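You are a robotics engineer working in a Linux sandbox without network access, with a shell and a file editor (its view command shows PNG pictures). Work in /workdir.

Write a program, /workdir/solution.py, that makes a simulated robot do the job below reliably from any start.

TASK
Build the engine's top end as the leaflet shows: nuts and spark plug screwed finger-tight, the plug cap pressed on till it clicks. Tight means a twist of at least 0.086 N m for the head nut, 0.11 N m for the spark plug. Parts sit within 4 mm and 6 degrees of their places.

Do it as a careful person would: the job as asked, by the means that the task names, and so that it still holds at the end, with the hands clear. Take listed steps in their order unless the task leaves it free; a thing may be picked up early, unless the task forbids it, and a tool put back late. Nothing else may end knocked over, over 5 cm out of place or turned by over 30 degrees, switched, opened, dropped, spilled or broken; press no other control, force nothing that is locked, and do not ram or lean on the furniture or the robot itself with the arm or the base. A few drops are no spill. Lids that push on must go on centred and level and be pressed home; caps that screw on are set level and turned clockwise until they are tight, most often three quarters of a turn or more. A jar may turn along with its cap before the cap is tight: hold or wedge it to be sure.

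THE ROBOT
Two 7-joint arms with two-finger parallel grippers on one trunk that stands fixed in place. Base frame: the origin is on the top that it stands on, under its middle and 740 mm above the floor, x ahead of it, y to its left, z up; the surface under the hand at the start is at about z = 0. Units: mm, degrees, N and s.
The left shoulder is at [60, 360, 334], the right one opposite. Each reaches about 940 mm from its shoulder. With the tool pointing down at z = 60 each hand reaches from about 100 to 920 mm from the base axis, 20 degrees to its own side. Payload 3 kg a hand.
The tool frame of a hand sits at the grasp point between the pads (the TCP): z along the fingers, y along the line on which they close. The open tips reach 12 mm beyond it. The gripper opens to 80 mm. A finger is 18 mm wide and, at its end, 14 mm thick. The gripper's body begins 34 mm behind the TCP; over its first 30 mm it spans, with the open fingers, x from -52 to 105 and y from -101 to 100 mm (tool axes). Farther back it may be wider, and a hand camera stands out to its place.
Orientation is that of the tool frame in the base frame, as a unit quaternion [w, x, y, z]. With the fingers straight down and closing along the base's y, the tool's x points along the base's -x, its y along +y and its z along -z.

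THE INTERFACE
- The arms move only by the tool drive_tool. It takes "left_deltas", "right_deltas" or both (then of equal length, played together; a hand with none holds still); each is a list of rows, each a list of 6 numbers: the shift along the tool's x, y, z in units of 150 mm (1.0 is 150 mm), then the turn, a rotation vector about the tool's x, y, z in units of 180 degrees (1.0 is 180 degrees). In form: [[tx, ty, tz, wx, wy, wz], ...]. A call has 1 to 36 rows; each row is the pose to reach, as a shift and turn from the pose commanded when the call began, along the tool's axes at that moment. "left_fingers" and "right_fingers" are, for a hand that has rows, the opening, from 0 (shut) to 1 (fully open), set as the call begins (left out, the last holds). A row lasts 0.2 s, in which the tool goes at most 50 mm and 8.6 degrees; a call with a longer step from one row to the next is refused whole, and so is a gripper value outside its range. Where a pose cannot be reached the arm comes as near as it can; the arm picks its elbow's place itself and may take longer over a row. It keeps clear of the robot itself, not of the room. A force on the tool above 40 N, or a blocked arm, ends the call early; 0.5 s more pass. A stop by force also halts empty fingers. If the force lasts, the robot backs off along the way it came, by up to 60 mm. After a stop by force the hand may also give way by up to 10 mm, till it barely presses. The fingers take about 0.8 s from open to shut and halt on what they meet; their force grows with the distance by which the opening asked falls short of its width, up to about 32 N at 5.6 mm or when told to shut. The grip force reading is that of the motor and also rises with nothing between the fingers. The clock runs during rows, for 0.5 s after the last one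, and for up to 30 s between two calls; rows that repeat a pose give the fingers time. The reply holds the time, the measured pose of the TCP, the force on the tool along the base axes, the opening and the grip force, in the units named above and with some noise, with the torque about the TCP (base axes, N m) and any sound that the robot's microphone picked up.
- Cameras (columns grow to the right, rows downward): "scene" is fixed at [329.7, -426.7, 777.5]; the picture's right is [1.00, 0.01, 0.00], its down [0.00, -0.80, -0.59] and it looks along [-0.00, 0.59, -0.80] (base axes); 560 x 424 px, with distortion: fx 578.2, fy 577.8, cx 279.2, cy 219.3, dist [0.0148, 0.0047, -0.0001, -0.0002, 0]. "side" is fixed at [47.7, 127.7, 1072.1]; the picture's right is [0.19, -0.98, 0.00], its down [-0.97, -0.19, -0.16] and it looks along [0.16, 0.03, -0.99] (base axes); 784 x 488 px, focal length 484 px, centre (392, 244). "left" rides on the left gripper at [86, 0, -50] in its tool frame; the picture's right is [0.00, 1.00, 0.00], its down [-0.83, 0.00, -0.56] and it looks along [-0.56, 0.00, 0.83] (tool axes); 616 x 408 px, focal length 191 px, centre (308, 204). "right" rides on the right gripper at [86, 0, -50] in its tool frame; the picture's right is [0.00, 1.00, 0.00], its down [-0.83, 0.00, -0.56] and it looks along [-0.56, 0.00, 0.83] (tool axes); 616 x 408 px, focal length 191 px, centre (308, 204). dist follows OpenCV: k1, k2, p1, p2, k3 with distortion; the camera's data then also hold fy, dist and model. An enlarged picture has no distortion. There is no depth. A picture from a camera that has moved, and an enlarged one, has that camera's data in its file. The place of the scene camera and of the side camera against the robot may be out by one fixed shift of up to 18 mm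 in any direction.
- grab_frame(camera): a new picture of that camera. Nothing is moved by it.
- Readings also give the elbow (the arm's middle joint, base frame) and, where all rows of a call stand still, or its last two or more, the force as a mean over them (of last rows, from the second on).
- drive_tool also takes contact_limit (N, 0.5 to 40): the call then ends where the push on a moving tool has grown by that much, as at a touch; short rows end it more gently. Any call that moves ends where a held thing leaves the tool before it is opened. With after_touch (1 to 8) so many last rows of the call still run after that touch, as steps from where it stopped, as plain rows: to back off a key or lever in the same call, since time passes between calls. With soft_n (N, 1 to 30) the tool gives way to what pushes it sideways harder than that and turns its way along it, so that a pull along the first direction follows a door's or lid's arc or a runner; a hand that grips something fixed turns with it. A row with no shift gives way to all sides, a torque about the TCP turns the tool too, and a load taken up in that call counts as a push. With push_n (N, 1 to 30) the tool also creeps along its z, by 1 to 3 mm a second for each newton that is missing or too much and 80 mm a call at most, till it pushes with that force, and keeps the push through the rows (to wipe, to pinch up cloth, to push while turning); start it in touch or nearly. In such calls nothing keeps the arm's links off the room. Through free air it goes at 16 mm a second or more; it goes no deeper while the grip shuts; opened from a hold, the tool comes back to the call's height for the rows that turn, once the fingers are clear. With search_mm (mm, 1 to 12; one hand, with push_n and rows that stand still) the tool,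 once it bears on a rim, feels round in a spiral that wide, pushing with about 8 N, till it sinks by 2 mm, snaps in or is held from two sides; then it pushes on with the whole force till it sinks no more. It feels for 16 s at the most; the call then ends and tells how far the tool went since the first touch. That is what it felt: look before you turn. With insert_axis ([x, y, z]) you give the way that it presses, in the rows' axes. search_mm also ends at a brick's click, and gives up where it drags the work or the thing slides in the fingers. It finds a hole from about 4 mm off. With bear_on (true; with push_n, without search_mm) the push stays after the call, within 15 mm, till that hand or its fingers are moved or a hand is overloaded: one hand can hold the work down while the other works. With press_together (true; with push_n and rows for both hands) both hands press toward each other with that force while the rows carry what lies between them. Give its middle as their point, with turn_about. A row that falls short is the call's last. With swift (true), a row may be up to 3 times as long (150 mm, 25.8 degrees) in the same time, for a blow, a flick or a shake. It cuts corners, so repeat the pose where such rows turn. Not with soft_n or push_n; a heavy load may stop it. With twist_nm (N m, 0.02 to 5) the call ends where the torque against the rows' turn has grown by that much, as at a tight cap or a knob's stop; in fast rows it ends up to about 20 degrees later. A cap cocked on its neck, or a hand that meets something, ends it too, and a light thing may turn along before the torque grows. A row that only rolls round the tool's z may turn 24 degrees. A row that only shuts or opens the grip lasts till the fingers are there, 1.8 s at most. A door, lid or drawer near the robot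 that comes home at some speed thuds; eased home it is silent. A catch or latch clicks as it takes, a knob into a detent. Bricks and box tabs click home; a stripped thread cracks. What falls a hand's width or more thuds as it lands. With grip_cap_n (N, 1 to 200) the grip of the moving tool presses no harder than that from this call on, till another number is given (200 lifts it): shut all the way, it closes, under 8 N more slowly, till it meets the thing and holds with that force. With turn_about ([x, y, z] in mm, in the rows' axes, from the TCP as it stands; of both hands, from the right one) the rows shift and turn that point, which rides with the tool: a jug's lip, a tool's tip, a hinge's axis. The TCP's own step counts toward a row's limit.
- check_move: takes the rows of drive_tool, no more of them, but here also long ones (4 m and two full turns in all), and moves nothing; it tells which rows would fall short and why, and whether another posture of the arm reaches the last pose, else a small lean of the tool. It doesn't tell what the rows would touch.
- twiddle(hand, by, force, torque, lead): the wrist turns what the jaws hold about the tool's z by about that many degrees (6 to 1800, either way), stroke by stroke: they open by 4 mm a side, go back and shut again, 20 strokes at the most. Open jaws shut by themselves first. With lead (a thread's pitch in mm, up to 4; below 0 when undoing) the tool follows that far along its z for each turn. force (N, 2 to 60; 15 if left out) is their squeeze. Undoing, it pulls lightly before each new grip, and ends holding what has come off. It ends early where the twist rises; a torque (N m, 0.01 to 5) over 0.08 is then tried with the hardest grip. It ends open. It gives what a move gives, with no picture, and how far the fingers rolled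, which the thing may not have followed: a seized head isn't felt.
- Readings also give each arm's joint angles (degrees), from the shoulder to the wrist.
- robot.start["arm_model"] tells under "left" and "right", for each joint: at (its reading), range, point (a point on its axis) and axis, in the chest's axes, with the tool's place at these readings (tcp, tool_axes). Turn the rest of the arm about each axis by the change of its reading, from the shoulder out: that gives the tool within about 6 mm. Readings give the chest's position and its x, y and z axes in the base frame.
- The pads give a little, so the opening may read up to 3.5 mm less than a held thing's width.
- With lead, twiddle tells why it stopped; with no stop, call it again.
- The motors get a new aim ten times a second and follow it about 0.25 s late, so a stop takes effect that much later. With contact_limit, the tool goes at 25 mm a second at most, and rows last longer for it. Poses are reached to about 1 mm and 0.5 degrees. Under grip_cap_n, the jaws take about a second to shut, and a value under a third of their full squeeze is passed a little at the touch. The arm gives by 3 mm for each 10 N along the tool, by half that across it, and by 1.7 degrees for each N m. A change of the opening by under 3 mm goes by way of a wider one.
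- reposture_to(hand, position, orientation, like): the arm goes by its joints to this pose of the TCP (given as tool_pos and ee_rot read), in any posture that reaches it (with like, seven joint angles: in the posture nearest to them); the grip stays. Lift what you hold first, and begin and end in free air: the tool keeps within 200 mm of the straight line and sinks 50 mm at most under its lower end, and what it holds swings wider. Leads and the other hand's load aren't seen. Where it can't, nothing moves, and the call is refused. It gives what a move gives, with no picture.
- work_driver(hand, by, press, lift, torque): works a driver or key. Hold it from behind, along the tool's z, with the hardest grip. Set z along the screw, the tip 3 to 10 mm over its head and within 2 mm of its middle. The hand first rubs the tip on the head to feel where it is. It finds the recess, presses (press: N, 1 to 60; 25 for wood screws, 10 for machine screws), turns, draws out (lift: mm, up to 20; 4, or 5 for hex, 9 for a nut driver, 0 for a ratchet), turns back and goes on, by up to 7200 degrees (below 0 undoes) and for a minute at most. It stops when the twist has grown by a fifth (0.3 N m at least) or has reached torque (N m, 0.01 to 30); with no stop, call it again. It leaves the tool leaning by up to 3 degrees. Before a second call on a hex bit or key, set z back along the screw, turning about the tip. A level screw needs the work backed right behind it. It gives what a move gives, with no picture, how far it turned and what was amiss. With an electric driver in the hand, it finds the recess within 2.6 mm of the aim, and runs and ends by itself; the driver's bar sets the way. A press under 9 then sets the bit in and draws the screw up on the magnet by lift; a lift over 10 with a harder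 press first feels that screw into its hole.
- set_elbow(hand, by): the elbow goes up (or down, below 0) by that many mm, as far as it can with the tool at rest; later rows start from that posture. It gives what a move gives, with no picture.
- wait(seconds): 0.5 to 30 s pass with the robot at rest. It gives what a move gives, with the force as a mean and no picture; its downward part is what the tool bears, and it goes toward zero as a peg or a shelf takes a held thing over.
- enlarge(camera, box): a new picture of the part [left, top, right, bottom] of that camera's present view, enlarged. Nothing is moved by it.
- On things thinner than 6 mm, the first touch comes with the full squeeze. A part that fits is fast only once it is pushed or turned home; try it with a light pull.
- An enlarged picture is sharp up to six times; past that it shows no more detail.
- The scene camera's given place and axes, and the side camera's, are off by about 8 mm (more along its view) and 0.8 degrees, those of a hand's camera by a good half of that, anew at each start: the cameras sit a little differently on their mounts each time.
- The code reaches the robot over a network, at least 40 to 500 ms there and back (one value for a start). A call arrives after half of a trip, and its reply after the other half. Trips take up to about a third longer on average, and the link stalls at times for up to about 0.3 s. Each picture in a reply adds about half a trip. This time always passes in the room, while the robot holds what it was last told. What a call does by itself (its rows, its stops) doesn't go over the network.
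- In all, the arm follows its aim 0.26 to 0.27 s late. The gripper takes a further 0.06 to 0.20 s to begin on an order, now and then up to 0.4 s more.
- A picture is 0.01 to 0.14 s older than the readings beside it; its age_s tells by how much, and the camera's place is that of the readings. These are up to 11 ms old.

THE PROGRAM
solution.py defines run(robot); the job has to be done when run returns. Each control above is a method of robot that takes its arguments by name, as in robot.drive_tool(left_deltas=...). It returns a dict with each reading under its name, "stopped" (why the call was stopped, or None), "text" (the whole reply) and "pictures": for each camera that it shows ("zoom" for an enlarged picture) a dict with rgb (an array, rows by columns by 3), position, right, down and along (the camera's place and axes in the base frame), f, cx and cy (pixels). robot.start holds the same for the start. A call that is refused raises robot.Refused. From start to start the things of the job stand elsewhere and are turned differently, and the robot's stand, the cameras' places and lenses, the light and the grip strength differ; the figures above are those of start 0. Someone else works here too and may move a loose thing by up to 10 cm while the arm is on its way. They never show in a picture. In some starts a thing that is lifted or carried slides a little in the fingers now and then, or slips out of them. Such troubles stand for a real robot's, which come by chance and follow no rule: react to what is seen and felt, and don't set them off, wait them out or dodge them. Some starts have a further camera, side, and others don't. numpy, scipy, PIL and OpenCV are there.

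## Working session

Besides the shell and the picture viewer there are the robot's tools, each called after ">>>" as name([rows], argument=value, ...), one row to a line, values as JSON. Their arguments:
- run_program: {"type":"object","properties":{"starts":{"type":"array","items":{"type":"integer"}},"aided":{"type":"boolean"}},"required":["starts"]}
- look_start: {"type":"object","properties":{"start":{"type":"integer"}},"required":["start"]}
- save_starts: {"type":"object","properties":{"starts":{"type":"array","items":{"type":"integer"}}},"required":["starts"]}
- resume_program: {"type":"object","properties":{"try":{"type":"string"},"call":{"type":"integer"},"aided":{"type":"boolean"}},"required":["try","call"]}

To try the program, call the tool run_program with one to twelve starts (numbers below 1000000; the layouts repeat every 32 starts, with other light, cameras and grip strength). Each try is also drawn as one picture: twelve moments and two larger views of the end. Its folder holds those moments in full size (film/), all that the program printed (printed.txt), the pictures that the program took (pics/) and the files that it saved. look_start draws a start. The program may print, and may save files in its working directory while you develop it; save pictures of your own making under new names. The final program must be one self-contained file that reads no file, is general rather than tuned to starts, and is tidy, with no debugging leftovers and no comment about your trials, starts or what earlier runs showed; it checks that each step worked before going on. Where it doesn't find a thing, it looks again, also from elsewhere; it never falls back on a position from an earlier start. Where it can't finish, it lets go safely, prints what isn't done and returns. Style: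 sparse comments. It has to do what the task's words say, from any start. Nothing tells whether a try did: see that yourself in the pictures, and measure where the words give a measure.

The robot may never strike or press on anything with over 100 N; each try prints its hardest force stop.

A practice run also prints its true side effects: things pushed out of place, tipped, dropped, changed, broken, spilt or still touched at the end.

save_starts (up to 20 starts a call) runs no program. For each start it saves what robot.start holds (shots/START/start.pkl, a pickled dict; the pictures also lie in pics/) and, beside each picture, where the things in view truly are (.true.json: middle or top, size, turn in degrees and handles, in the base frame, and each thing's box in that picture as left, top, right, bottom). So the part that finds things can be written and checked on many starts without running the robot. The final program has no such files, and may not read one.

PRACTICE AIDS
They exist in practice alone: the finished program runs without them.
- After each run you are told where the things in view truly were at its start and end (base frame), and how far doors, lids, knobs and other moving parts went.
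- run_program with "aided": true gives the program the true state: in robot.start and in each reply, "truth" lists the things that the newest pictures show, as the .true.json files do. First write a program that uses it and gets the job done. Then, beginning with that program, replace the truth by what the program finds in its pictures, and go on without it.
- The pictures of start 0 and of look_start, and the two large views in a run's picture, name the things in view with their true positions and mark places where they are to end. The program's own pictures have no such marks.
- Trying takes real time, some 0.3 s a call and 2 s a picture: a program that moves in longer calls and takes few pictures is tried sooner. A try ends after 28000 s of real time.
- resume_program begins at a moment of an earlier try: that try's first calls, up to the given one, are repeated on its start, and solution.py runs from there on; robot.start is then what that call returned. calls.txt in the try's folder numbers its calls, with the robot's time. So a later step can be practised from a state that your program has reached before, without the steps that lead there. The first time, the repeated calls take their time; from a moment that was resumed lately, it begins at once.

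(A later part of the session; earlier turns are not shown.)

```bash
cd /workdir; cat src/50_shape.py src/60_view.py; cat dbg.py c2.py
```

```text
def ring(radius, z, x=0.0, y=0.0, sides=0):
    n = sides or int(np.clip(radius * 3, 16, 40))
    a = np.arange(n) * 2 * np.pi / n
    r = radius / np.cos(np.pi / n) ** (1.0 if sides else 0.7)
    return np.c_[x + r * np.cos(a), y + r * np.sin(a), np.full(n, z)]


def square(half_x, half_y, z, corner=0.0, x=0.0, y=0.0):
    a = np.radians(np.linspace(0, 90, 6) if corner else [45])
    return np.vstack([np.c_[x + sx * (half_x - corner) + corner * np.cos(a + k * np.pi / 2),
                            y + sy * (half_y - corner) + corner * np.sin(a + k * np.pi / 2), np.full(len(a), z)]
                      for k, (sx, sy) in enumerate(((1, 1), (-1, 1), (-1, -1), (1, -1)))])


class Body:
    """A convex body between a lower and an upper outline; `show` weighs its top rim, sides and bottom rim."""

    def __init__(self, low, high, show=(1, 1, 1), frame=Pose()):
        if np.isscalar(high):
            high = np.c_[low[:, :2], np.full(len(low), high)]
        self.low, self.high, self.show = frame.at(low), frame.at(high), show
        self.up = frame.R[:, 2]
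        self.sides = unit(np.cross(np.roll(self.low, -1, 0) - self.low, self.high - self.low))
        self.normals = np.vstack([self.sides, self.up, -self.up])
        self.offsets = dot(self.normals, np.vstack([self.low, self.high[0], self.low[0]]))
        self.corners = np.vstack([self.low, self.high])
        self.centre = self.corners.mean(0)
        self.radius = norm(self.corners - self.centre, axis=1).max()

    def edges(self):
        up, before = np.tile(self.up, (len(self.low), 1)), np.roll(self.sides, 1, 0)
        return [(self.high, np.roll(self.high, -1, 0), self.sides, up, self.show[0]),
                (self.low, self.high, self.sides, before, self.show[1]),
                (self.low, np.roll(self.low, -1, 0), self.sides, -up, self.show[2])]

    def hides(self, points, eye):
        way, to = points - eye, self.centre - eye
        hidden = (to @ to - self.radius ** 2) * dot(way, way) < (way @ to) ** 2
        if hidden.any():
            depth = self.normals @ points[hidden].T - self.offsets[:, None] + 0.25
            rate = self.normals @ -way[hidden].T
            t = -depth / np.where(abs(rate) < 1e-9, 1e-9, rate)
            hidden[hidden] = np.where(rate < 0, t, 0).max(0) < np.where(rate >= 0, t, 1).min(0)
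        return hidden


def block(solid):
    return Body(square(*solid.half[:2], -solid.half[2], 0.98 * solid.corner), solid.half[2], frame=solid.pose)


class Shape:
    """The edges of a thing: those of its bodies, and marks (outline, weight, facing) on their faces."""

    def __init__(self, bodies, marks=(), step=1.0):
        self.bodies = bodies
        edges = [e for b in bodies for e in b.edges()]
        edges += [(m, np.roll(m, -1, 0), *[np.tile(facing, (len(m), 1))] * 2, w) for m, w, facing in marks]
        rows = []
        for starts, ends, lefts, rights, weight in edges:
            for a, b, n, m in zip(starts, ends, lefts, rights) if weight else ():
                count = int(np.ceil(norm(b - a) / step))
                sharp = not 0.9 < n @ m < 1 - 1e-9
                rows += [np.r_[a + (b - a) * (k + 0.5) / count, unit(b - a), n, m, sharp, weight * norm(b - a) / count]
                         for k in range(count)]
        rows = np.array(rows)
        self.points, self.tangents, self.lefts, self.rights = np.split(rows[:, :12], 4, 1)
        self.sharp, self.weights = rows[:, 12] > 0, rows[:, 13]

    def seen_from(self, eye, most=9999):
        """The points, tangents and weights of the edges that show from a place in the thing's frame."""
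        left, right = dot(eye - self.points, self.lefts) > 0, dot(eye - self.points, self.rights) > 0
        k = np.flatnonzero(np.where(self.sharp, left | right, left != right))
        k = k[::len(k) // most + 1]
        for body in self.bodies:
            k = k[~body.hides(self.points[k], eye)]
        return self.points[k], self.tangents[k], self.weights[k]


def rod(radius, z0, z1, show=(1, 1, 1), x=0.0, y=0.0, sides=0, frame=Pose()):
    return Body(ring(radius, z0, x, y, sides), z1, show, frame)


def cone(r0, z0, r1, z1, show=(1, 1, 1)):
    return Body(ring(r0, z0), ring(r0, z1) * vec(r1 / r0, r1 / r0, 1), show)


def hole(radius, z, x=0.0, y=0.0, weight=1.0):
    return ring(radius, z, x, y), weight, Z


def sample(image, uv):
    flat = uv.reshape(-1, 2).astype(np.float32)
    rows = np.pad(flat, ((0, -len(flat) % 4096 + 4096), (0, 0))).reshape(-1, 4096, 2)
    return cv2.remap(image, rows, None, cv2.INTER_LINEAR).reshape(-1, image.shape[2])[:len(flat)].reshape(*uv.shape[:-1], -1)


def doubled(normals):
    x, y = normals[..., 0], normals[..., 1]
    return np.stack([x * x - y * y, 2 * x * y], -1)


def edge_field(image):
    """Thin ridges on a picture's edges, near 1 whatever their contrast, as cosine and sine of twice their normal."""
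    smooth = cv2.GaussianBlur(np.sqrt(image.astype(np.float32) + 4), (0, 0), 0.8)
    gx, gy = cv2.Scharr(smooth, -1, 1, 0) / 32, cv2.Scharr(smooth, -1, 0, 1) / 32
    xx, yy, xy = (gx * gx).sum(2), (gy * gy).sum(2), (gx * gy).sum(2)
    floor = 0.012 + 4 * np.percentile((xx + yy)[::3, ::3], 30)
    return np.dstack([xx - yy, 2 * xy]) / (cv2.dilate(xx + yy, np.ones((3, 3))) + np.float32(floor))[..., None]


class View:
    """A picture, the pose of its camera, and the bodies that stand in its way."""

    def __init__(self, picture, mount=Pose()):
        axes = np.array([picture["right"], picture["down"], picture["along"]]).T
        self.given = Pose(picture["position"], Rotation.from_matrix(axes).as_matrix())
        self.pose = self.given @ mount
        self.rgb, self.f = picture["rgb"], float(picture["f"])
        self.centre = np.float32([picture["cx"] - 0.5, picture["cy"] - 0.5])
        self.screens, self.fields = [], {}

    def behind(self, solids):
        """The same view with more things in its way."""
        corners = np.c_[(vec(*self.rgb.shape[1::-1]) * ((0, 0), (1, 0), (1, 1), (0, 1)) - self.centre) / self.f, np.ones(4)]
        inward = unit(np.cross(corners, np.roll(corners, -1, 0)))
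        other = copy.copy(self)
        other.screens = self.screens + [block(s) for s in solids if (inward @ self.pose.local(s.pose.p)).min() > -norm(s.half)]
        return other

    def pixels(self, seen):
        return self.centre + self.f * seen[..., :2] / np.maximum(seen[..., 2:], 1e-3)

    def project(self, points):
        return self.pixels(self.pose.local(points))

    def scale(self, point):
        return self.f / max(self.pose.local(point)[2], 20)

    def shows(self, points, border=2):
        uv = self.project(points)
        ok = (uv > border).all(1) & (uv < vec(*self.rgb.shape[1::-1]) - 1 - border).all(1)
        for body in self.screens:
            ok[ok] = ~body.hides(points[ok], self.pose.p)
        return ok

    def field(self, blur=0.0):
        level = round(2 * np.log2(blur)) if blur > 0.7 else None
        if level not in self.fields:
            if level is None:
                self.fields[level] = edge_field(self.rgb)
            else:
                sigma = 2 ** (level / 2)
                self.fields[level] = cv2.GaussianBlur(self.field(), (0, 0), sigma) * np.float32(np.hypot(1, sigma / 0.9) ** 0.8)
        return self.fields[level]

    def edges(self, shape, pose):
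        points, tangents, weights = shape.seen_from(pose.local(self.pose.p))
        keep = self.shows(pose.at(points))
        return points[keep], tangents[keep], weights[keep]

    def trace(self, points, tangents):
        """Where edge points (camera frame) show, their normals there, and how much they are foreshortened."""
        uv = self.pixels(points)
        along = (self.pixels(points + 0.1 * tangents) - uv) * points[..., 2:] / (0.1 * self.f)
        length = np.maximum(norm(along, axis=-1), 1e-6)
        return uv, along[..., ::-1] * vec(1, -1) / length[..., None], length

    def response(self, uv, normals, blur=0.0):
        return dot(sample(self.field(blur), uv), doubled(normals))


def match(shape, views, poses, blur):
    """How well the shape's edges show, 0 to 1, at each of some poses that lie near the first."""
    R, p = np.array([x.R for x in poses]), np.array([x.p for x in poses])
    total, count = np.zeros(len(poses)), 1e-6
    for view in views:
        points, tangents, weights = view.edges(shape, poses[0])
        if len(points) < 8:
            continue
        thin = slice(None, None, len(points) * len(poses) // 250000 + 1)
        rot = (view.pose.R.T @ R).transpose(0, 2, 1)
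        uv, normals, length = view.trace(points[thin] @ rot + view.pose.local(p)[:, None], tangents[thin] @ rot)
        w = weights[thin] * length * thin.step
        total += (w * np.minimum(view.response(uv, normals, blur * view.scale(poses[0].p)), 1)).sum(1)
        count += w.sum(1)
    return total / count


def scan(shape, view, rests, spots, blur):
    """The match of the shape in each of some poses about the origin, moved to each of some spots near one another."""
    middle = spots.mean(0)
    shifts = np.float32((spots - middle) @ view.pose.R).T[:, :, None]
    field = view.field(blur * view.scale(middle))
    scores = np.zeros((len(rests), len(spots)))
    for k, rest in enumerate(rests):
        seen = view.pose.inv @ (rest + middle)
        points, tangents, weights = shape.seen_from(seen.inv.p, 130)
        _, normals, length = view.trace(seen.at(points), tangents @ seen.R.T)
        x, y, z = np.float32(seen.at(points)).T[:, None] + shifts
        found = cv2.remap(field, view.centre[0] + view.f * x / z, view.centre[1] + view.f * y / z, cv2.INTER_LINEAR)
        wanted = doubled(normals) * (weights * length)[:, None] / (weights @ length + 1e-6)
        scores[k] = found.reshape(len(spots), -1) @ np.float32(wanted.ravel())
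    return scores


def sweep(shape, view, rests, spots, grain, count=1):
    """The poses, best first and apart from one another, that match best among all rests at all spots."""
    middle = rests[0].at(shape.points.mean(0))
    spots = spots[view.shows(spots + middle)]
    scores, chosen = np.zeros(len(spots)), np.zeros(len(spots), int)
    patches = np.unique((spots[:, :2] - spots[:, :2].min(0, initial=1e4)) // 125, axis=0, return_inverse=True)[1].ravel()
    for patch in set(patches):
        table = scan(shape, view, rests, spots[patches == patch], grain / 2)
        scores[patches == patch], chosen[patches == patch] = table.max(0), table.argmax(0)
    found = []
    while len(found) < count and scores.max(initial=0) > 0.08:
        k = scores.argmax()
        found.append(rests[chosen[k]] + spots[k])
        scores[norm(spots - spots[k], axis=1) < 6 * grain] = 0
    return found


def grid(xs, ys, step):
    return np.stack(np.meshgrid(np.arange(*xs, step), np.arange(*ys, step), 0.0), -1).reshape(-1, 3)


def register(view, shape, pose, reach=0, doubt=30.0):
    """The shift across the line of sight that lays a shape on its picture, and how well it then fits."""
    across = aligning(Z, unit(pose.p - view.pose.p))[:, :2]
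    x = np.zeros(2)
    if reach:
        shifts = grid((-reach, reach), (-reach, reach), 1.5)[:, :2]
        x = shifts[scan(shape, view, [Pose((0, 0, 0), pose.R)], pose.p + shifts @ across.T, 1.2).argmax()]
    x = adjust(shape, [view], lambda x, _: pose + across @ x, (doubt, doubt), (1.0, 0.5, 0.25), x)
    return across @ x, match(shape, [view], [pose + across @ x], 0.3)[0]


def adjust(shape, views, place, spread, widths, start=None):
    """Moves the parameters of place(x, view), the shape's pose as that view takes it, till the edges fit.

    `spread` is how far each parameter is expected to be from zero; `widths` (mm) narrow down the search for edges.
    """
    spread = np.array(spread, float)
    x = np.zeros(len(spread)) if start is None else np.array(start, float)
    for width in widths:
        rates, profiles, weights = [], [], []
        offsets = np.linspace(-4 * width, 4 * width, 33)
        for view in views:
            pose = place(x, view)
            points, tangents, w = view.edges(shape, pose)
            if len(points) < 8:
                continue
            seen = view.pose.inv @ pose
            uv, normals, length = view.trace(seen.at(points), tangents @ seen.R.T)
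            scale = view.f / seen.at(points)[:, 2]
            moved = [view.project(place(x + 0.01 * e, view).at(points)) - uv for e in np.eye(len(x))]
            rates.append(100 * dot(np.array(moved), normals).T / scale[:, None])
            line = uv[:, None] + normals[:, None] * np.multiply.outer(scale, offsets)[..., None]
            profiles.append(np.maximum(view.response(line, normals[:, None], width * scale.mean() / 5), 0) ** 2)
            weights.append(w * length)
        if not rates:
            break
        J, profile, w = np.vstack(rates), np.vstack(profiles), np.concatenate(weights)
        step = np.zeros(len(x))
        for _ in range(15):
            pull = profile * np.exp(-0.5 * ((offsets - (J @ step)[:, None]) / width) ** 2)
            mass = pull.sum(1)
            trust = w * mass / (mass + 0.4 / width) / (6 * width ** 2)
            target = pull @ offsets / (mass + 1e-9)
            step = np.linalg.solve((J.T * trust) @ J + np.diag(spread ** -2), J.T @ (trust * target) - x / spread ** 2)
        x = x + step
    return x


def rim_scores(view, poses):
    """How plainly the top rim of a dowel breaks the even stripes of its stud, at each of some poses along the stud."""
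    azimuth = np.degrees(np.arctan2(*(view.pose.p - poses[0].p)[1::-1]))
    arc = turn(Z, azimuth + np.linspace(-60, 60, 15)) @ (4.6 * X) + 16 * Z
    points = np.array([pose.p + arc + Z * np.arange(-1, 1.1, 0.5)[:, None, None] for pose in poses])
    light = np.sqrt(sample(view.rgb, view.project(points)).mean(-1) + 4)
    steps = abs(light[:, 2:] - light[:, :-2]).mean((1, 2))
    return steps / (np.median(steps) + 0.1) / 5


def nudged(pose, x, pivot=None):
    """A pose shifted by x[:3] and turned by x[3:] about a point, both in the axes that it is given in."""
    pivot, R = pose.p if pivot is None else pivot, turn(x[3:6])
    return Pose(pivot + R @ (pose.p - pivot) + x[:3], R @ pose.R)


import pickle,time,io,base64,traceback
np.set_printoptions(precision=2,suppress=True,linewidth=250)
LOG=[];TAG=[''];NCALL=[0];CELL=[None];OUT=[];T0=time.time()
def log(*a):
    c=CELL[0]
    if c is None: return
    OUT.append(f"[{NCALL[0]} {c.state['time_s']:.0f}s p{len(LOG)}] "+' '.join(f'{x:.2f}' if isinstance(x,float) else str(x) for x in a))
    open('log.txt','w').write('\n'.join(OUT)+'\n')
_look=Cell.look
def look(self,arm,target=None,size=None,tiles=1):
    v=_look(self,arm,target,size,tiles)
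    LOG.append(dict(rgb=v.rgb,f=v.f,centre=v.centre,given=(v.given.p,v.given.R),pose=(v.pose.p,v.pose.R),hand=arm.side,t=self.state['time_s'],tag=TAG[0],
       tools=[(a.pose.p,a.pose.R,a.opening) for a in self.arms],q=[a.q for a in self.arms],target=target,items=[],truth=self.state.get('truth'),call=NCALL[0],
       things=[(t.kind.name,t.pose.p,t.pose.R) for t in self.things]))
    if self.engine is not None: LOG[-1]['E']=(self.engine.p,self.engine.R)
    if tiles>1: LOG[-1]['engine']=LOG[-1]['E']
    v.rec=LOG[-1]
    return v
Cell.look=look
def trace(arm,line,free,down,stopped):
    n=arm.pose@arm.held
    with open('trace.txt','a') as f: print(NCALL[0],TAG[0],f'{down:.1f}',int(bool(stopped)),f'{arm.engine.local(n.p)[2]:.2f}',(n.p-line.p)[:2],rotvec(line.R@n.R.T),arm.force-free,arm.read('ft_torque'),file=f)
def note(v,name,pose): v.rec['items'].append((name,pose.p,pose.R))
def dump(): pickle.dump(LOG,open('log.pkl','wb'))
NAMES={'hollow dowel':'dowel','cylinder barrel':'barrel','cylinder head':'head','head nut':'nut'}
def aided(cell,engine=True,T=None):
    T=T or cell.robot.start['truth']
    if engine:
        g=[t for t in T if t['name']=='base gasket'][0]['centre']
        cell.furnish(Pose((g[0]+75,g[1]-245,0)));cell.ready=[a for a in cell.arms if norm((a.shoulder-cell.engine.p)[:2])<850]
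    cell.fixed.pop('unseen',None)
    for t in T:
        n=NAMES.get(t['name'],t['name'])
        if n=='top end leaflet':
            cell.fixed['leaflet']=[Solid((-220,220),(-3,160),(-20,308)).within(upright(t['centre'][:2]+[0],t['yaw'])@Pose((0,-97,0),turn(X,-28.7)))]
        elif n in KINDS and not t['tilt']:
            P=upright(t['centre'][:2]+[t['foot_top_z'][0]],t['yaw'])
            if n=='barrel': P=P@Pose((0,12,0))
            cell.things.append(Thing(KINDS[n],P))
_call=Cell.call
def call(self,control,**a):
    NCALL[0]+=1;CELL[0]=self
    try: r=_call(self,control,**a)
    except Failed as e:
        log('REFUSED',e,{k:np.array(v) for k,v in a.items() if k in('position','like')},a.get('hand'),[(x.q,x.pose.p) for x in self.arms]);raise
    x=[l[:200] for l in r['text'].split('\n') if 'reach' in l or 'heard' in l or 'left the' in l or 'slip' in l]
    if x or r['stopped'] and not ('as much as was asked' in r['stopped'] or control=='twiddle'): log('NOTE',control,r['stopped'],x)
    return r
Cell.call=call
class _P(pickle.Pickler):
    def persistent_id(self,o):
        if isinstance(o,type) and globals().get(o.__name__) is o and o.__module__==Pose.__module__: return ('g',o.__name__)
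        if isinstance(o,Kind): return ('k',o.name)
        if type(o).__name__=='Robot': return ('r',0)
def checkpoint(job,name):
    cell=job.cell;st=cell.state;cell.state={k:v for k,v in st.items() if k!='pictures'}
    with open(f'ck_{NCALL[0]}_{name}.pkl'.replace(' ','_'),'wb') as f: _P(f).dump((NCALL[0],job))
    cell.state=st;log('checkpoint',name)
def unpickle(data,robot):
    class U(pickle.Unpickler):
        def persistent_load(self,p): return globals()[p[1]] if p[0]=='g' else KINDS[p[1]] if p[0]=='k' else robot
    NCALL[0],job=U(io.BytesIO(data)).load()
    return job
def restore(robot):
    if 'RESUME' not in globals(): return None
    job=unpickle(base64.b64decode(RESUME),robot)
    job.cell.state.update(robot.start);CELL[0]=job.cell
    return job
if 'Job' in globals():
    _mount=Job.mount
    def mount(self,seat):
        TAG[0]=seat.kind.name;checkpoint(self,f'{len(self.built)}');log('=====',seat.kind.name,f'real {time.time()-T0:.0f} cpu {time.process_time():.0f}')
        try: _mount(self,seat)
        except Failed as e: log('FAILED',e);raise
        finally:
            T=self.cell.state.get('truth') or []
            log('truth',[(t['name'][-6:],*self.cell.engine.local(t['centre']).round().tolist(),t['yaw'],t['tilt']) for t in T if NAMES.get(t['name'],t['name'])==seat.kind.name])
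    Job.mount=mount
def run(robot):
    try:
        job=restore(robot)
        if job is None:
            job=Job(robot);cell=job.cell
            prepare(cell)
            aided(cell,False)
            for t in cell.things: t.pose=t.pose+Z*cell.engine.p[2]
            log('ready',[a.side for a in cell.ready],[k.name for k in KINDS.values() if job.finder.missing(k)])
        del LEAFLET_STEPS[STOP:]
        job.build()
        print('built',len(job.built))
    except Exception: log(traceback.format_exc());print(traceback.format_exc()[-150:])
    finally: dump()
STOP=7
```

```bash
cd /workdir; cat t.py; echo ------; cat mock.py; echo ------; cat t4.py; echo -----; cat truth.py top.py ed.py build.py
```

```text
import os
os.environ['OMP_NUM_THREADS']='1'
from d2 import *
exec(open('dbg.py').read())
from truth import truth
class Rb:
    def __init__(s,n):
        s.start=pickle.load(open(f'shots/{n}/start.pkl','rb'));s.start['truth']=truth(n)
def setup(n):
    job=Job(Rb(n));cell=job.cell;aided(cell)
    for t in truth(n):
        if t['tilt']:
            k=KINDS[NAMES.get(t['name'],t['name'])];P=k.laid(turn(Z,t['yaw'])@turn(Y,t['tilt']))
            cell.things.append(Thing(k,P+np.r_[t['centre'][:2],t['foot_top_z'][0]]))
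    return job,cell
def tag(c): return f"{c[0].side[0]}{c[1].lean or ''}"+(f"/{norm(c[1].pose.p[:2]):.0f}" if norm(c[1].pose.p[:2])>1 else '')
if __name__=='__main__':
  for n in map(int,sys.argv[1:]):
    job,cell=setup(n);P=job.planner;out=[];t00=time.time()
    for seat in LEAFLET_STEPS:
        things=[t for t in cell.things if t.kind is seat.kind];name=seat.kind.name
        ways=[(t,1,0 if seat.pitch else 45) for t in things]+[(t,1,100) for t in things]+[(t,0,100) for t in things]
        for t,direct,lean in ways:
            c=P.choose(t,job.goals(seat) if direct else job.clearings(t),lean)
            if c: break
        out.append((f"{name[:6]}:{tag(c)}"+'' if direct else f"{name[:6]}:VIA {tag(c)}") if c else f"**{name}@{cell.engine.local(t.pose.p).round()}**")
        cell.things.remove(t)
        cell.fixed[name]=cell.fixed.get(name,[])+Thing(t.kind,cell.engine@seat.pose(seat.rest)).solids()
    print(n,*out,f'{time.time()-t00:.0f}s',flush=True)
------
"""Kinematic stand-in for the robot: catches Python errors and planning faults offline."""
import sys,os,pickle
os.environ['OMP_NUM_THREADS']='1'
from build import source
from truth import truth
exec(source('99'));exec(open('/workdir/dbg.py').read())
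def rim_scores(view,poses):
    t=[t for t in CELL[0].robot.w.things if norm((t.pose.p-poses[0].p)[:2])<4]
    return np.array([1.*bool(t and abs(t[0].pose.p[2]-p.p[2])<.6) for p in poses])
for k in KINDS.values():
    if k.looks is shiny: k.looks=lambda *a:True
COL={'reed valve':(40,40,45),'base gasket':(60,140,80),'head gasket':(210,110,40),'barrel':(60,60,65),'plug cap':(200,40,40),'spark plug':(230,230,225)}
def ik(a,P):
    c=a.chain;q=a.q
    for _ in range(25):
        R,t=c.frames(q);R,t=R[0],t[0];T=Pose(t[6],R[6])@c.home
        e=np.r_[P.p-T.p,200*np.radians(rotvec(P.R@T.R.T))]
        if norm(e)<.02: return q
        ax=np.einsum('kij,kj->ki',R,c.axes);pt=np.einsum('kij,kj->ki',R,c.points)+t
        J=np.c_[np.cross(ax,T.p-pt),200*ax].T
        J=J*np.sqrt(W:=np.clip(np.minimum(q-c.limits[:,0],c.limits[:,1]-q)/8,.01,1))
        q=np.clip(q+np.sqrt(W)*np.degrees(J.T@np.linalg.solve(J@J.T+20*np.eye(6),e)),*c.limits.T)
    return q if norm(e)<2 else None
class Mock:
    class Refused(Exception): pass
    def __init__(s,n,events=None):
        s.start=pickle.load(open(f'/workdir/shots/{n}/start.pkl','rb'));s.start['truth']=T=truth(n)
        s.w=Cell(s);aided(s.w);s.st={k:v for k,v in s.start.items() if k!='pictures'};s.w.state=s.st;s.held={};s.events=events or {}
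        for t in T:
            if t['tilt']:
                k=KINDS[NAMES.get(t['name'],t['name'])];P=k.laid(turn(Z,t['yaw'])@turn(Y,t['tilt']))
                s.w.things.append(Thing(k,P+np.r_[t['centre'][:2],t['foot_top_z'][0]]))
            if t['name']=='top end leaflet': s.leaf=upright(t['centre'][:2]+[0],t['yaw'])@Pose((0,-97,0))
        s.n=0
    def put(s,a,q):
        P=a.chain.tool(q)[0];d=a.side
        s.st.update({d+'_joint angles':q,d+'_tool_pos':P.p,d+'_ee_rot':np.roll(Rotation.from_matrix(P.R).as_quat(),1)})
        if d in s.held: s.held[d][0].pose=P@s.held[d][1]
    def arm(s,d): return s.w.arms[d=='right']
    def reply(s,**k):
        s.st['time_s']+=1
        return dict(s.st,**{'stopped':None,'text':'','pictures':{},**k})
    def floor(s,t,free=False):
        p=s.w.engine.local(t.pose.p)
        for seat in LEAFLET_STEPS:
            if seat.kind is t.kind and norm(p[:2]-seat.place)<3 and p[2]>45: return seat.stop if seat.pitch else seat.rest
        z=t.pose.p[2]-t.pose.at(t.kind.corners)[:,2].min()
        return z+max([h for sh,h in SHELVES[:1] if sh.distance(p*vec(1,1,0)+Z)<0]+[0])
    def clash(s,a,what):
        P=a.pose;sk=[x[0] for x in s.held.values()]
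        g=gap(s.w.solids(sk+['next job','leaflet']),P.at(np.vstack([HAND_SKIN,finger_skin(a.opening+1.5)]))[None])[0];l=a.link_gap(a.q[None],False)[0]
        if g<-1.5 or l<-3: log('MOCK clash',what,a.side,g,l,P.p)
    def drive_tool(s,contact_limit=None,**k):
        d='left' if 'left_deltas' in k else 'right';a=s.arm(d);rows=np.array(k[d+'_deltas'])*vec(150,150,150,180,180,180);out={}
        steps=np.diff(np.vstack([np.zeros(6),rows]),axis=0)
        if len(rows)>36 or norm(steps[:,:3],axis=1).max()>50.01 or (norm(steps[:,3:],axis=1)>np.where(norm(steps[:,3:5],axis=1)<.01,24,8.6)).any(): raise s.Refused('rows')
        if d+'_fingers' in k:
            w=80*k[d+'_fingers']
            if d in s.held and w>a.opening: s.drop(d)
            if w<1 and d not in s.held:
                for t in s.w.things:
                    pts=a.pose.local(np.vstack([x.skin(2) for x in t.solids()]));m=(abs(pts[:,0])<9)&(pts[:,2]<12)&(pts[:,2]>-8)&(abs(pts[:,1])<a.opening/2+1)
                    if m.any():
                        w=np.ptp(pts[m,1]);t.pose=t.pose-a.pose.R[:,1]*(pts[m,1].max()-w/2);s.held[d]=(t,a.pose.inv@t.pose)
                        w=min((h.width for h in t.kind.holds),key=lambda x:abs(x-w));break
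            s.st[d+'_grip_width']=a.opening if d in s.held and w<1 else w
        start=a.aim;F=np.zeros(3)
        for r in rows:
            P=a.aim=start@Pose(r[:3],turn(r[3:]))
            if d in s.held:
                t,h=s.held[d];deep=s.floor(Thing(t.kind,P@h))-(P@h).p[2]
                if 0<deep<25: P=P+Z*deep;F=Z*2*deep
                if t.kind.name=='plug cap' and deep>4 and deep<25 and P.p[2]>200: out['heard']='snap'
            q=ik(a,P)
            if q is None: out['text']='out of reach';a.aim=a.pose;break
            s.put(a,q)
            if contact_limit and F[2]-a.force[2]>contact_limit: out['stopped']="as much as was asked row's line";a.aim=P;F=F*.5;break
        s.clash(a,'drive');s.st[d+'_wrist_force']=s.st[d+'_mean force']=F
        if d in s.held and a.pose.p[2]>150 and s.events.get(s.held[d][0].kind.name):
            t=s.held[d][0];R=s.events.pop(t.kind.name);s.held.pop(d);s.st[d+'_grip_width']=0;t.pose=t.kind.laid(R)+s.w.engine.at((-60,-220,0));log('MOCK slip')
        return s.reply(**out)
    def drop(s,d):
        t=s.held.pop(d)[0];t.pose=t.pose+Z*(s.floor(t)-t.pose.p[2])
    def reposture_to(s,hand,position,orientation,like):
        a=s.arm(hand);s.put(a,np.array(like));a.aim=a.pose;s.clash(a,'travel');return s.reply()
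    def twiddle(s,hand,**k):
        a=s.arm(hand)
        if hand in s.held: s.drop(hand)
        t=min(s.w.things,key=lambda t:norm(t.middle-a.pose.p));t.pose=t.pose-6*Z;s.put(a,ik(a,a.pose-6*Z));a.aim=a.pose;s.st[hand+'_grip_width']=20
        return s.reply(stopped='the twist rose',**{'fingers rolled':1800})
    def wait(s,seconds): return s.reply()
    def grab_frame(s,camera): return s.reply(pictures={camera:s.render(camera,(0,0,616,408))})
    def enlarge(s,camera,box): return s.reply(pictures={'zoom':s.render(camera,box)})
    def render(s,camera,box):
        C=s.arm(camera).pose@LENS;k=616/(box[2]-box[0])
        pic=dict(position=C.p,right=C.R[:,0],down=C.R[:,1],along=C.R[:,2],f=FOCAL*k,cx=(308-box[0])*k,cy=(204-box[1])*k,rgb=np.full((408,616,3),110,'u1'))
        v=View(pic);faces=[]
        items=[(t.kind.shape,t.pose,COL.get(t.kind.name,(190,190,190))) for t in s.w.things]+[(ENGINE,s.w.engine,(160,160,165)),(LEAFLET,s.leaf,(240,240,230))]
        for sh,P,c in items:
            e=P.local(C.p);c=np.array(c)
            for b in sh.bodies:
                n=len(b.low);polys=[np.array([b.low[i],b.low[(i+1)%n],b.high[(i+1)%n],b.high[i]]) for i in range(n)]+[b.high,b.low]
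                for poly,nm,o in zip(polys,b.normals,b.offsets):
                    if nm@e>o: faces.append((P.at(poly),c*(.6+.4*(P.R@nm)@unit(vec(.4,.3,.8)))))
        zb=np.zeros((408,616),'f4');im=pic['rgb'];U,W=np.meshgrid((np.arange(616)-v.centre[0])/v.f,(np.arange(408)-v.centre[1])/v.f)
        for poly,c in faces:
            q=C.local(poly)
            if q[:,2].min()<10: continue
            uv=v.pixels(q);x0,y0=np.maximum(uv.min(0)-1,0).astype(int);x1,y1=np.minimum(uv.max(0)+2,(616,408)).astype(int)
            if x1<=x0 or y1<=y0: continue
            m=np.zeros((y1-y0,x1-x0),'u1');cv2.fillConvexPoly(m,np.int32((uv-(x0,y0))*16),1,cv2.LINE_8,4)
            nm=np.cross(q[1]-q[0],q[len(q)//2+(len(q)>4)]-q[0]) if len(q)>4 else np.cross(q[1]-q[0],q[2]-q[0]);S=np.s_[y0:y1,x0:x1];z=(nm[0]*U[S]+nm[1]*W[S]+nm[2])/(nm@q[0]+1e-9)
            m=(m>0)&(z>zb[S]);zb[S][m]=z[m];im[S][m]=c
        for sh,P,c in items:
            pts,tn,w=sh.seen_from(P.local(C.p));q=C.local(P.at(pts));uv=v.pixels(q).round().astype(int);ok=(uv>=0).all(1)&(uv<(616,408)).all(1)&(q[:,2]>10)
            ok[ok]=q[ok,2]<1/np.maximum(zb[uv[ok,1],uv[ok,0]],1e-6)+3
            for a,b in zip(v.project(P.at(pts[ok]-tn[ok]*.7)),v.project(P.at(pts[ok]+tn[ok]*.7))): cv2.line(im,np.int32(a*16).tolist(),np.int32(b*16).tolist(),(np.array(c)*.4+(90 if c[0]<70 and c[1]<70 else 0)).tolist(),1,cv2.LINE_AA,4)
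        return pic
if os.environ.get('HOOK'): exec(open('/workdir/'+os.environ['HOOK']).read())
def play(n,events=None,stop=99,survey=False):
    os.makedirs(f'/workdir/m/{n}',exist_ok=True);os.chdir('/workdir');rb=Mock(n,events);os.chdir(f'/workdir/m/{n}');OUT.clear();LOG.clear();NCALL[0]=0
    for f in os.listdir('.'): os.remove(f)
    job=Job(rb);cell=job.cell;aided(cell);CELL[0]=cell;t=time.time()
    cell.things=[] if survey else [Thing(x.kind,x.pose) for x in rb.w.things]
    for a in cell.arms: a.engine=cell.engine
    try:
        if survey: job.finder.survey()
        job.build()
    except Exception: print(traceback.format_exc()[-900:])
    print(n,'built',len(job.built),'calls',NCALL[0],f'{time.time()-t:.0f}s','clashes',sum('MOCK clash' in l for l in OUT),'takes',sum('] take' in l for l in OUT),flush=True);dump()
if __name__=='__main__':
    for n in sys.argv[1:]: play(int(n))
------
from d2 import *
exec(open('dbg.py').read().replace('Cell.look=look',''))
from truth import truth
NAMES={'hollow dowel':'dowel','cylinder barrel':'barrel','cylinder head':'head','head nut':'nut'}
class Rb:
    def __init__(s,n):
        s.start=pickle.load(open(f'shots/{n%32}/start.pkl','rb'));s.start['truth']=truth(n%32)
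def setup(run):
    n=int(run.split('start')[1]);V=[v for v in load(run) if 'engine' in v.rec]
    cell=Cell(Rb(n));cell.furnish(Pose(*V[0].rec['engine']))
    T={}
    for t in truth(n%32)+[t for v in V for t in v.rec['truth']]: T[(t['name'],tuple(t['centre']))]=t
    return cell,V,list(T.values())
RUNS=[d.split('/')[-1] for d in sorted(glob.glob('runs/019*')+glob.glob('runs/020*')) if d!='runs/019_start61']
def judge(cell,T,t):
    k,p=t.kind,t.pose
    m=p.at(k.middle-(0,12*(k.name=='barrel'),0));u=min(T,key=lambda u:norm(m-u['centre']));d=norm(m-u['centre']);ok=NAMES.get(u['name'],u['name'])==k.name and d<4
    return ok,f"{k.name[:6]} {t.score:.2f}"+(f"({d:.1f}"+(f",t{p.tilt:.0f}/{u['tilt']}" if u['tilt'] or p.tilt>1 else f",{wrap(p.yaw-u['yaw'],k.period):.0f}" if k.period else '')+")" if ok else f"**[{u['name'][-5:] if d<40 else ''}{cell.engine.local(m).round()}]**")
if __name__=='__main__':
  for run in RUNS[int(sys.argv[1])::2][:int(sys.argv[2])]:
    cell,V,T=setup(run);F=Finder(cell);t0=time.time()
    s,P=F.find_leaflet(V);u=[t for t in T if t['name']=='top end leaflet'][0];U=upright(u['centre'][:2]+[0],u['yaw'])@Pose((0,-97,0))
    cell.fixed['leaflet']=[Solid((-210,210),(0,150),(0,305),0,U@SHEET)]
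    print(run,f'leaflet {s:.2f}',U.local(P.p),f'{P.yaw-U.yaw:.1f} {time.time()-t0:.0f}s')
    F.detect(V,BENCH,LIKELY)
    print('  ',*[judge(cell,T,t)[1] for t in cell.things],[k.name for k in KINDS.values() if F.missing(k)],f'{time.time()-t0:.0f}s',flush=True)
-----
import json,glob
def truth(s):
    seen={}
    for f in glob.glob(f'shots/{s}/pics/*.true.json'):
        for t in json.load(open(f))['things']:
            seen[(t['name'],tuple(t['centre']))]=t
    return [t for k,t in sorted(seen.items())]
from t import *
def draw(cell,extra=(),S=.62):
    W,H=int(640*S),int(830*S);im=np.full((H,W,3),235,'u1')
    def px(p): q=cell.engine.local(p);return np.int32(np.c_[(q[:,0]+370)*S,(420-q[:,1])*S]*8)
    def sol(s,c,fill=True):
        if max(s.half)>1000: return
        P=s.skin(max(3,min(s.half)/2));P=P[P[:,2]>-1]
        h=cv2.convexHull(px(P))
        cv2.fillPoly(im,[h],c,cv2.LINE_AA,3) if fill else cv2.polylines(im,[h],True,c,1,cv2.LINE_AA,3)
    for n,g in cell.fixed.items():
        for s in g[:2] if n=='trunk' else g:
            if n not in('bench','walls'): sol(s,(120,120,120),False)
    for a in cell.arms:
        for s in a.base: sol(s,(160,120,120),False)
    cv2.line(im,(0,int(10*S)),(W,int(10*S)),(0,0,0))
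    C={'reed valve':(0,0,0),'dowel':(200,0,200),'base gasket':(0,160,0),'barrel':(70,70,70),'head gasket':(0,130,255),'head':(180,150,100),'nut':(255,0,0),'spark plug':(0,190,190),'plug cap':(0,0,255)}
    for t in cell.things:
        for s in t.solids(): sol(s,C[t.kind.name])
    for s in extra: sol(s,(0,100,0),False)
    return im
if __name__=='__main__':
  for part in (0,1,2):
    ims=[]
    for n in range(12*part,min(32,12*part+12)):
        job,cell=setup(n);ims.append(label(draw(cell),str(n)+' '+','.join(k.name for k in KINDS.values() if job.finder.missing(k))))
    cv2.imwrite(f'v/top{part}.png',mont(ims,4))
import sys
def sub(f,*pairs):
    p='/workdir/'+(f if '.' in f else [x for x in __import__('glob').glob('src/*.py',root_dir='/workdir') if f in x][0])
    s=open(p).read()
    for a,b in zip(pairs[::2],pairs[1::2]):
        if s.count(a)!=1: print('!!! count',s.count(a),repr(a[:70]));continue
        s=s.replace(a,b)
    open(p,'w').write(s)
import glob,sys,base64
def source(upto='99'):
    return ''.join(open(f).read() for f in sorted(glob.glob('/workdir/src/*.py')) if f.split('/')[-1][:2]<=upto)
if __name__=='__main__':
    s=source(sys.argv[1] if len(sys.argv)>1 else '99')
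    for f in sys.argv[2:]:
        s+=f"RESUME={base64.b64encode(open(f,'rb').read())!r}\n" if f.endswith('.pkl') else open(f).read()
    compile(s,'solution.py','exec'); open('/workdir/solution.py','w').write(s.rstrip()+'\n')
```

```bash
cd /workdir; for d in runs/024_start*; do echo "== $d"; grep -h -E "twiddle|take (nut|spark)|regrip" $d/log.txt 2>/dev/null | cut -c1-220 | head -14; done; ls runs/024_start7 | head -30
```

```text
== runs/024_start17
== runs/024_start2
[838 943s p54] take nut right 0 [ 0.  0. 17.] 27 [ -94.71 -128.76    0.  ] 0.00
[1007 1151s p59] twiddle 990.00 None 197.23 [-23.03  22.1  216.84] [-0.2  0.1 -0.4]
[1008 1220s p59] twiddle 1080.00 None 193.91 [-23.23  22.8  213.54] [-0.3  0.8  0.4]
[1009 1244s p59] twiddle 87.00 the twist at the wrist rose to the torque asked for 193.81 [-23.33  23.   213.44] [-0.3 -0.2  0. ]
[1012 1248s p60] take nut left 0 [ 0.  0. 17.] 27 [-127.17 -352.84    0.  ] 0.00
[1041 1292s p63] twiddle 191.00 the arm was blocked (forearm on something outside); the commanded pose is now the measured one 198.16 [ 23.14 -24.28 215.21] [-0.7  2.7  1.8]
[1042 1307s p63] twiddle 134.00 the arm was blocked (forearm on something outside); the commanded pose is now the measured one 197.27 [ 22.92 -18.28 214.31] [-0.4 -0.6  2.2]
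[1043 1366s p63] twiddle 900.00 None 194.47 [ 22.73 -22.58 211.51] [ 0.2 -0.3  0. ]
== runs/024_start21
[679 708s p38] regrip barrel right 0 [-0.  0. 68.] 111.50
[912 959s p51] take nut right 0 [ 0.  0. 17.] 27 [-203.82  -32.63    0.  ] 0.00
[1158 1180s p58] regrip nut right 0 [ 0.  0. 17.] 198.00
[1166 1257s p58] twiddle 1110.00 None 196.10 [-23.77  23.08 213.5 ] [-0.5  0.6  1. ]
[1167 1334s p58] twiddle 1031.00 the twist at the wrist rose to the torque asked for 193.10 [-23.77  23.08 210.5 ] [-0.3  0.  -0.6]
[1173 1343s p59] take nut right 0 [ 0.  0. 17.] 27 [ -43.86 -232.66    0.  ] 0.00
[1201 1436s p62] twiddle 1120.00 None 196.40 [ 22.91 -22.93 213.6 ] [ 0.5 -1.  -0.6]
[1202 1511s p62] twiddle 1021.00 the twist at the wrist rose to the torque asked for 193.91 [ 22.91 -22.63 211.1 ] [0.1 0.7 0.4]
[1208 1519s p63] take nut left 0 [ 0.  0. 17.] 27 [  -0.89 -389.67    0.  ] 0.00
[1322 1639s p67] twiddle 181.00 the arm was blocked; the commanded pose is now the measured one 198.96 [-22.62 -23.07 218.44] [-0.8 -0.5 -0.5]
[1323 1643s p67] twiddle 0.00 the arm was blocked (forearm on something outside); the commanded pose is now the measured one 198.96 [-22.72 -23.07 218.44] [1.9 3.2 1.9]
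[1324 1646s p67] twiddle 0.00 the arm was blocked (forearm on something outside); the commanded pose is now the measured one 198.96 [-22.62 -23.07 218.44] [1.6 2.1 3.3]
== runs/024_start23
== runs/024_start24
[1030 1600s p99] take nut right 0 [ 0.  0. 17.] 27 [   9.6  -249.09    0.  ] 0.00
[1159 1813s p103] twiddle 900.00 None 198.25 [-21.71  22.29 216.37] [-0.2  0.3 -0.3]
[1160 1882s p103] twiddle 1080.00 None 195.55 [-22.81  22.79 213.67] [-0.1  0.   0. ]
[1161 1907s p103] twiddle 134.00 the twist at the wrist rose to the torque asked for 194.45 [-22.41  22.79 212.57] [ 0.2 -0.8 -0.8]
[1164 1910s p104] take nut right 0 [ 0.  0. 23.] 20 [  10.59 -162.09    0.  ] 0.00
[1282 2052s p109] regrip nut right 0 [ 0.  0. 17.] 197.00
[1289 2123s p109] twiddle 940.00 None 194.70 [ 22.99 -22.82 212.57] [-0.4  0.3  0.2]
[1290 2183s p109] twiddle 900.00 None 191.80 [ 22.79 -23.02 209.67] [ 0.2 -0.7  0.8]
[1291 2219s p109] twiddle 311.00 the twist at the wrist rose to the torque asked for 191.60 [ 23.69 -23.32 209.47] [-0.3  0.8 -0.2]
[1297 2228s p110] take nut right 0 [ 0.  0. 17.] 27 [ -49.41 -195.1     0.  ] 0.00
[1561 2575s p116] twiddle 990.00 None 198.75 [-16.   -18.73 215.87] [-0.2 -0.5 -0.6]
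[1562 2623s p116] NOTE twiddle the grip shut on nothing ['heard: thud']
[1562 2623s p116] twiddle 500.00 the grip shut on nothing 196.46 [-17.83 -29.22 213.57] [ 0.3 -0.6  0.6]
[1563 2625s p116] twiddle 0.00 the jaws are shut, and hold nothing 196.46 [-17.83 -29.22 213.57] [-0.5 -0.3  0.1]
== runs/024_start25
== runs/024_start26
[942 1093s p60] take nut right 0 [ 0.  0. 17.] 27 [  -6.1  -176.89    0.  ] 0.00
[1067 1238s p64] NOTE twiddle the grip shut on nothing ['heard: thud']
[1067 1238s p64] twiddle 30.00 the grip shut on nothing 191.83 [-40.97  27.43 206.94] [ 0.3  0.1 -0.5]
[1068 1240s p64] twiddle 0.00 the jaws are shut, and hold nothing 191.83 [-40.97  27.43 206.94] [ 0.5  0.  -0.5]
[1069 1242s p64] twiddle 0.00 the jaws are shut, and hold nothing 191.83 [-40.97  27.43 206.94] [ 0.1 -0.8 -0.8]
[1094 1264s p68] take nut right 0 [ 0.  0. 17.] 27 [-137.17 -198.45    0.  ] 0.00
[1126 1400s p71] twiddle 930.00 None 195.39 [-24.47  23.26 211.54] [-0.1  0.2  0.1]
[1127 1464s p71] twiddle 900.00 None 191.39 [-24.57  23.46 207.54] [-0.4  0.4  0. ]
[1128 1498s p71] twiddle 311.00 the twist at the wrist rose to the torque asked for 190.11 [-24.37  23.16 206.24] [-0.1  0.3 -1.3]
[1133 1505s p72] take nut left 0 [ 0.  0. 17.] 27 [ -37.81 -387.79    0.  ] 0.00
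[1162 1608s p75] twiddle 920.00 None 195.78 [ 22.52 -23.79 212.88] [-0.2 -0.1 -0.8]
[1163 1668s p75] twiddle 940.00 the arm was blocked; the commanded pose is now the measured one 192.07 [ 22.32 -24.19 209.18] [ 0.5 -0.3  0. ]
[1164 1704s p75] twiddle 285.00 the twist at the wrist rose to the torque asked for 190.59 [ 22.22 -24.09 207.68] [-0.3  0.5  0.2]
[1170 1712s p76] take nut left 0 [ 0.  0. 17.] 27 [ -23.56 -312.83    0.  ] 0.00
== runs/024_start3
[1116 1293s p60] take nut right 0 [ 0.  0. 17.] 27 [-176.33   42.46    0.  ] 0.00
[1329 1505s p66] regrip nut right 0 [ 0.  0. 17.] 193.00
[1347 1531s p67] regrip nut right 0 [ 0.  0. 17.] 193.00
[1357 1545s p68] regrip nut right 0 [ 0. -0. 17.] 193.00
[1396 1596s p72] take nut left 0 [ 0.  0. 17.] 27 [-108.67 -340.42    0.  ] 0.00
[1431 1675s p75] twiddle 106.00 the arm was blocked (forearm on something outside); the commanded pose is now the measured one 198.77 [-23.19  22.43 215.85] [-2.  -2.2 -0.1]
[1432 1690s p75] twiddle 155.00 the arm was blocked (forearm on something outside); the commanded pose is now the measured one 197.76 [-23.3   23.03 214.85] [-0.3  0.1  1. ]
[1433 1694s p75] twiddle 1.00 the arm was blocked (forearm on something outside); the commanded pose is now the measured one 197.76 [-23.3   22.93 214.85] [-0.9 -1.4  0.8]
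== runs/024_start7
[663 815s p47] take nut right 0 [ 0.  0. 17.] 27 [-139.73  -99.7     0.  ] 0.00
[850 992s p53] regrip nut right 0 [ 0.  0. 17.] 198.00
[858 1064s p53] twiddle 1120.00 None 195.20 [-23.24  23.31 212.66] [-0.3 -0.6  0.5]
[859 1124s p53] twiddle 890.00 None 193.30 [-23.54  23.51 210.76] [-0.4 -0.4  0.8]
[860 1148s p53] twiddle 135.00 the twist at the wrist rose to the torque asked for 192.89 [-23.14  23.71 210.36] [ 0.4  0.2 -0.4]
[866 1158s p54] take nut right 0 [ 0.  0. 17.] 27 [-191.72 -105.82    0.  ] 0.00
[903 1270s p57] twiddle 1120.00 None 195.53 [ 22.67 -22.49 210.36] [ 0.   0.3 -0.2]
[904 1330s p57] twiddle 900.00 None 192.83 [ 22.77 -22.69 207.66] [-0.4 -0.3  0. ]
[905 1354s p57] twiddle 135.00 the twist at the wrist rose to the torque asked for 192.32 [ 22.57 -22.79 207.16] [ 0.2 -0.2 -0.7]
[908 1357s p58] take nut right 0 [ 0.  0. 17.] 27 [ -64.59 -164.54    0.  ] 0.00
[1047 1542s p62] twiddle 930.00 None 196.78 [-23.63 -22.39 213.96] [0. 1. 0.]
[1048 1602s p62] twiddle 900.00 None 194.39 [-23.53 -22.59 211.56] [-0.2 -0.4  0. ]
[1049 1636s p62] twiddle 312.00 the twist at the wrist rose to the torque asked for 192.53 [-22.73 -21.99 209.66] [ 0.9  0.3 -0.8]
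[1054 1643s p63] take nut right 0 [ 0.  0. 17.] 27 [ -86.3  -298.59    0.  ] 0.00
calls.txt
ck_1054_10.pkl
ck_1100_11.pkl
ck_1267_12.pkl
ck_196_1.pkl
ck_362_2.pkl
ck_38_0.pkl
ck_425_3.pkl
ck_487_4.pkl
ck_566_5.pkl
ck_618_6.pkl
ck_663_7.pkl
ck_866_8.pkl
ck_908_9.pkl
film
film.png
log.pkl
log.txt
pics
printed.txt
solution.py
trace.txt
```

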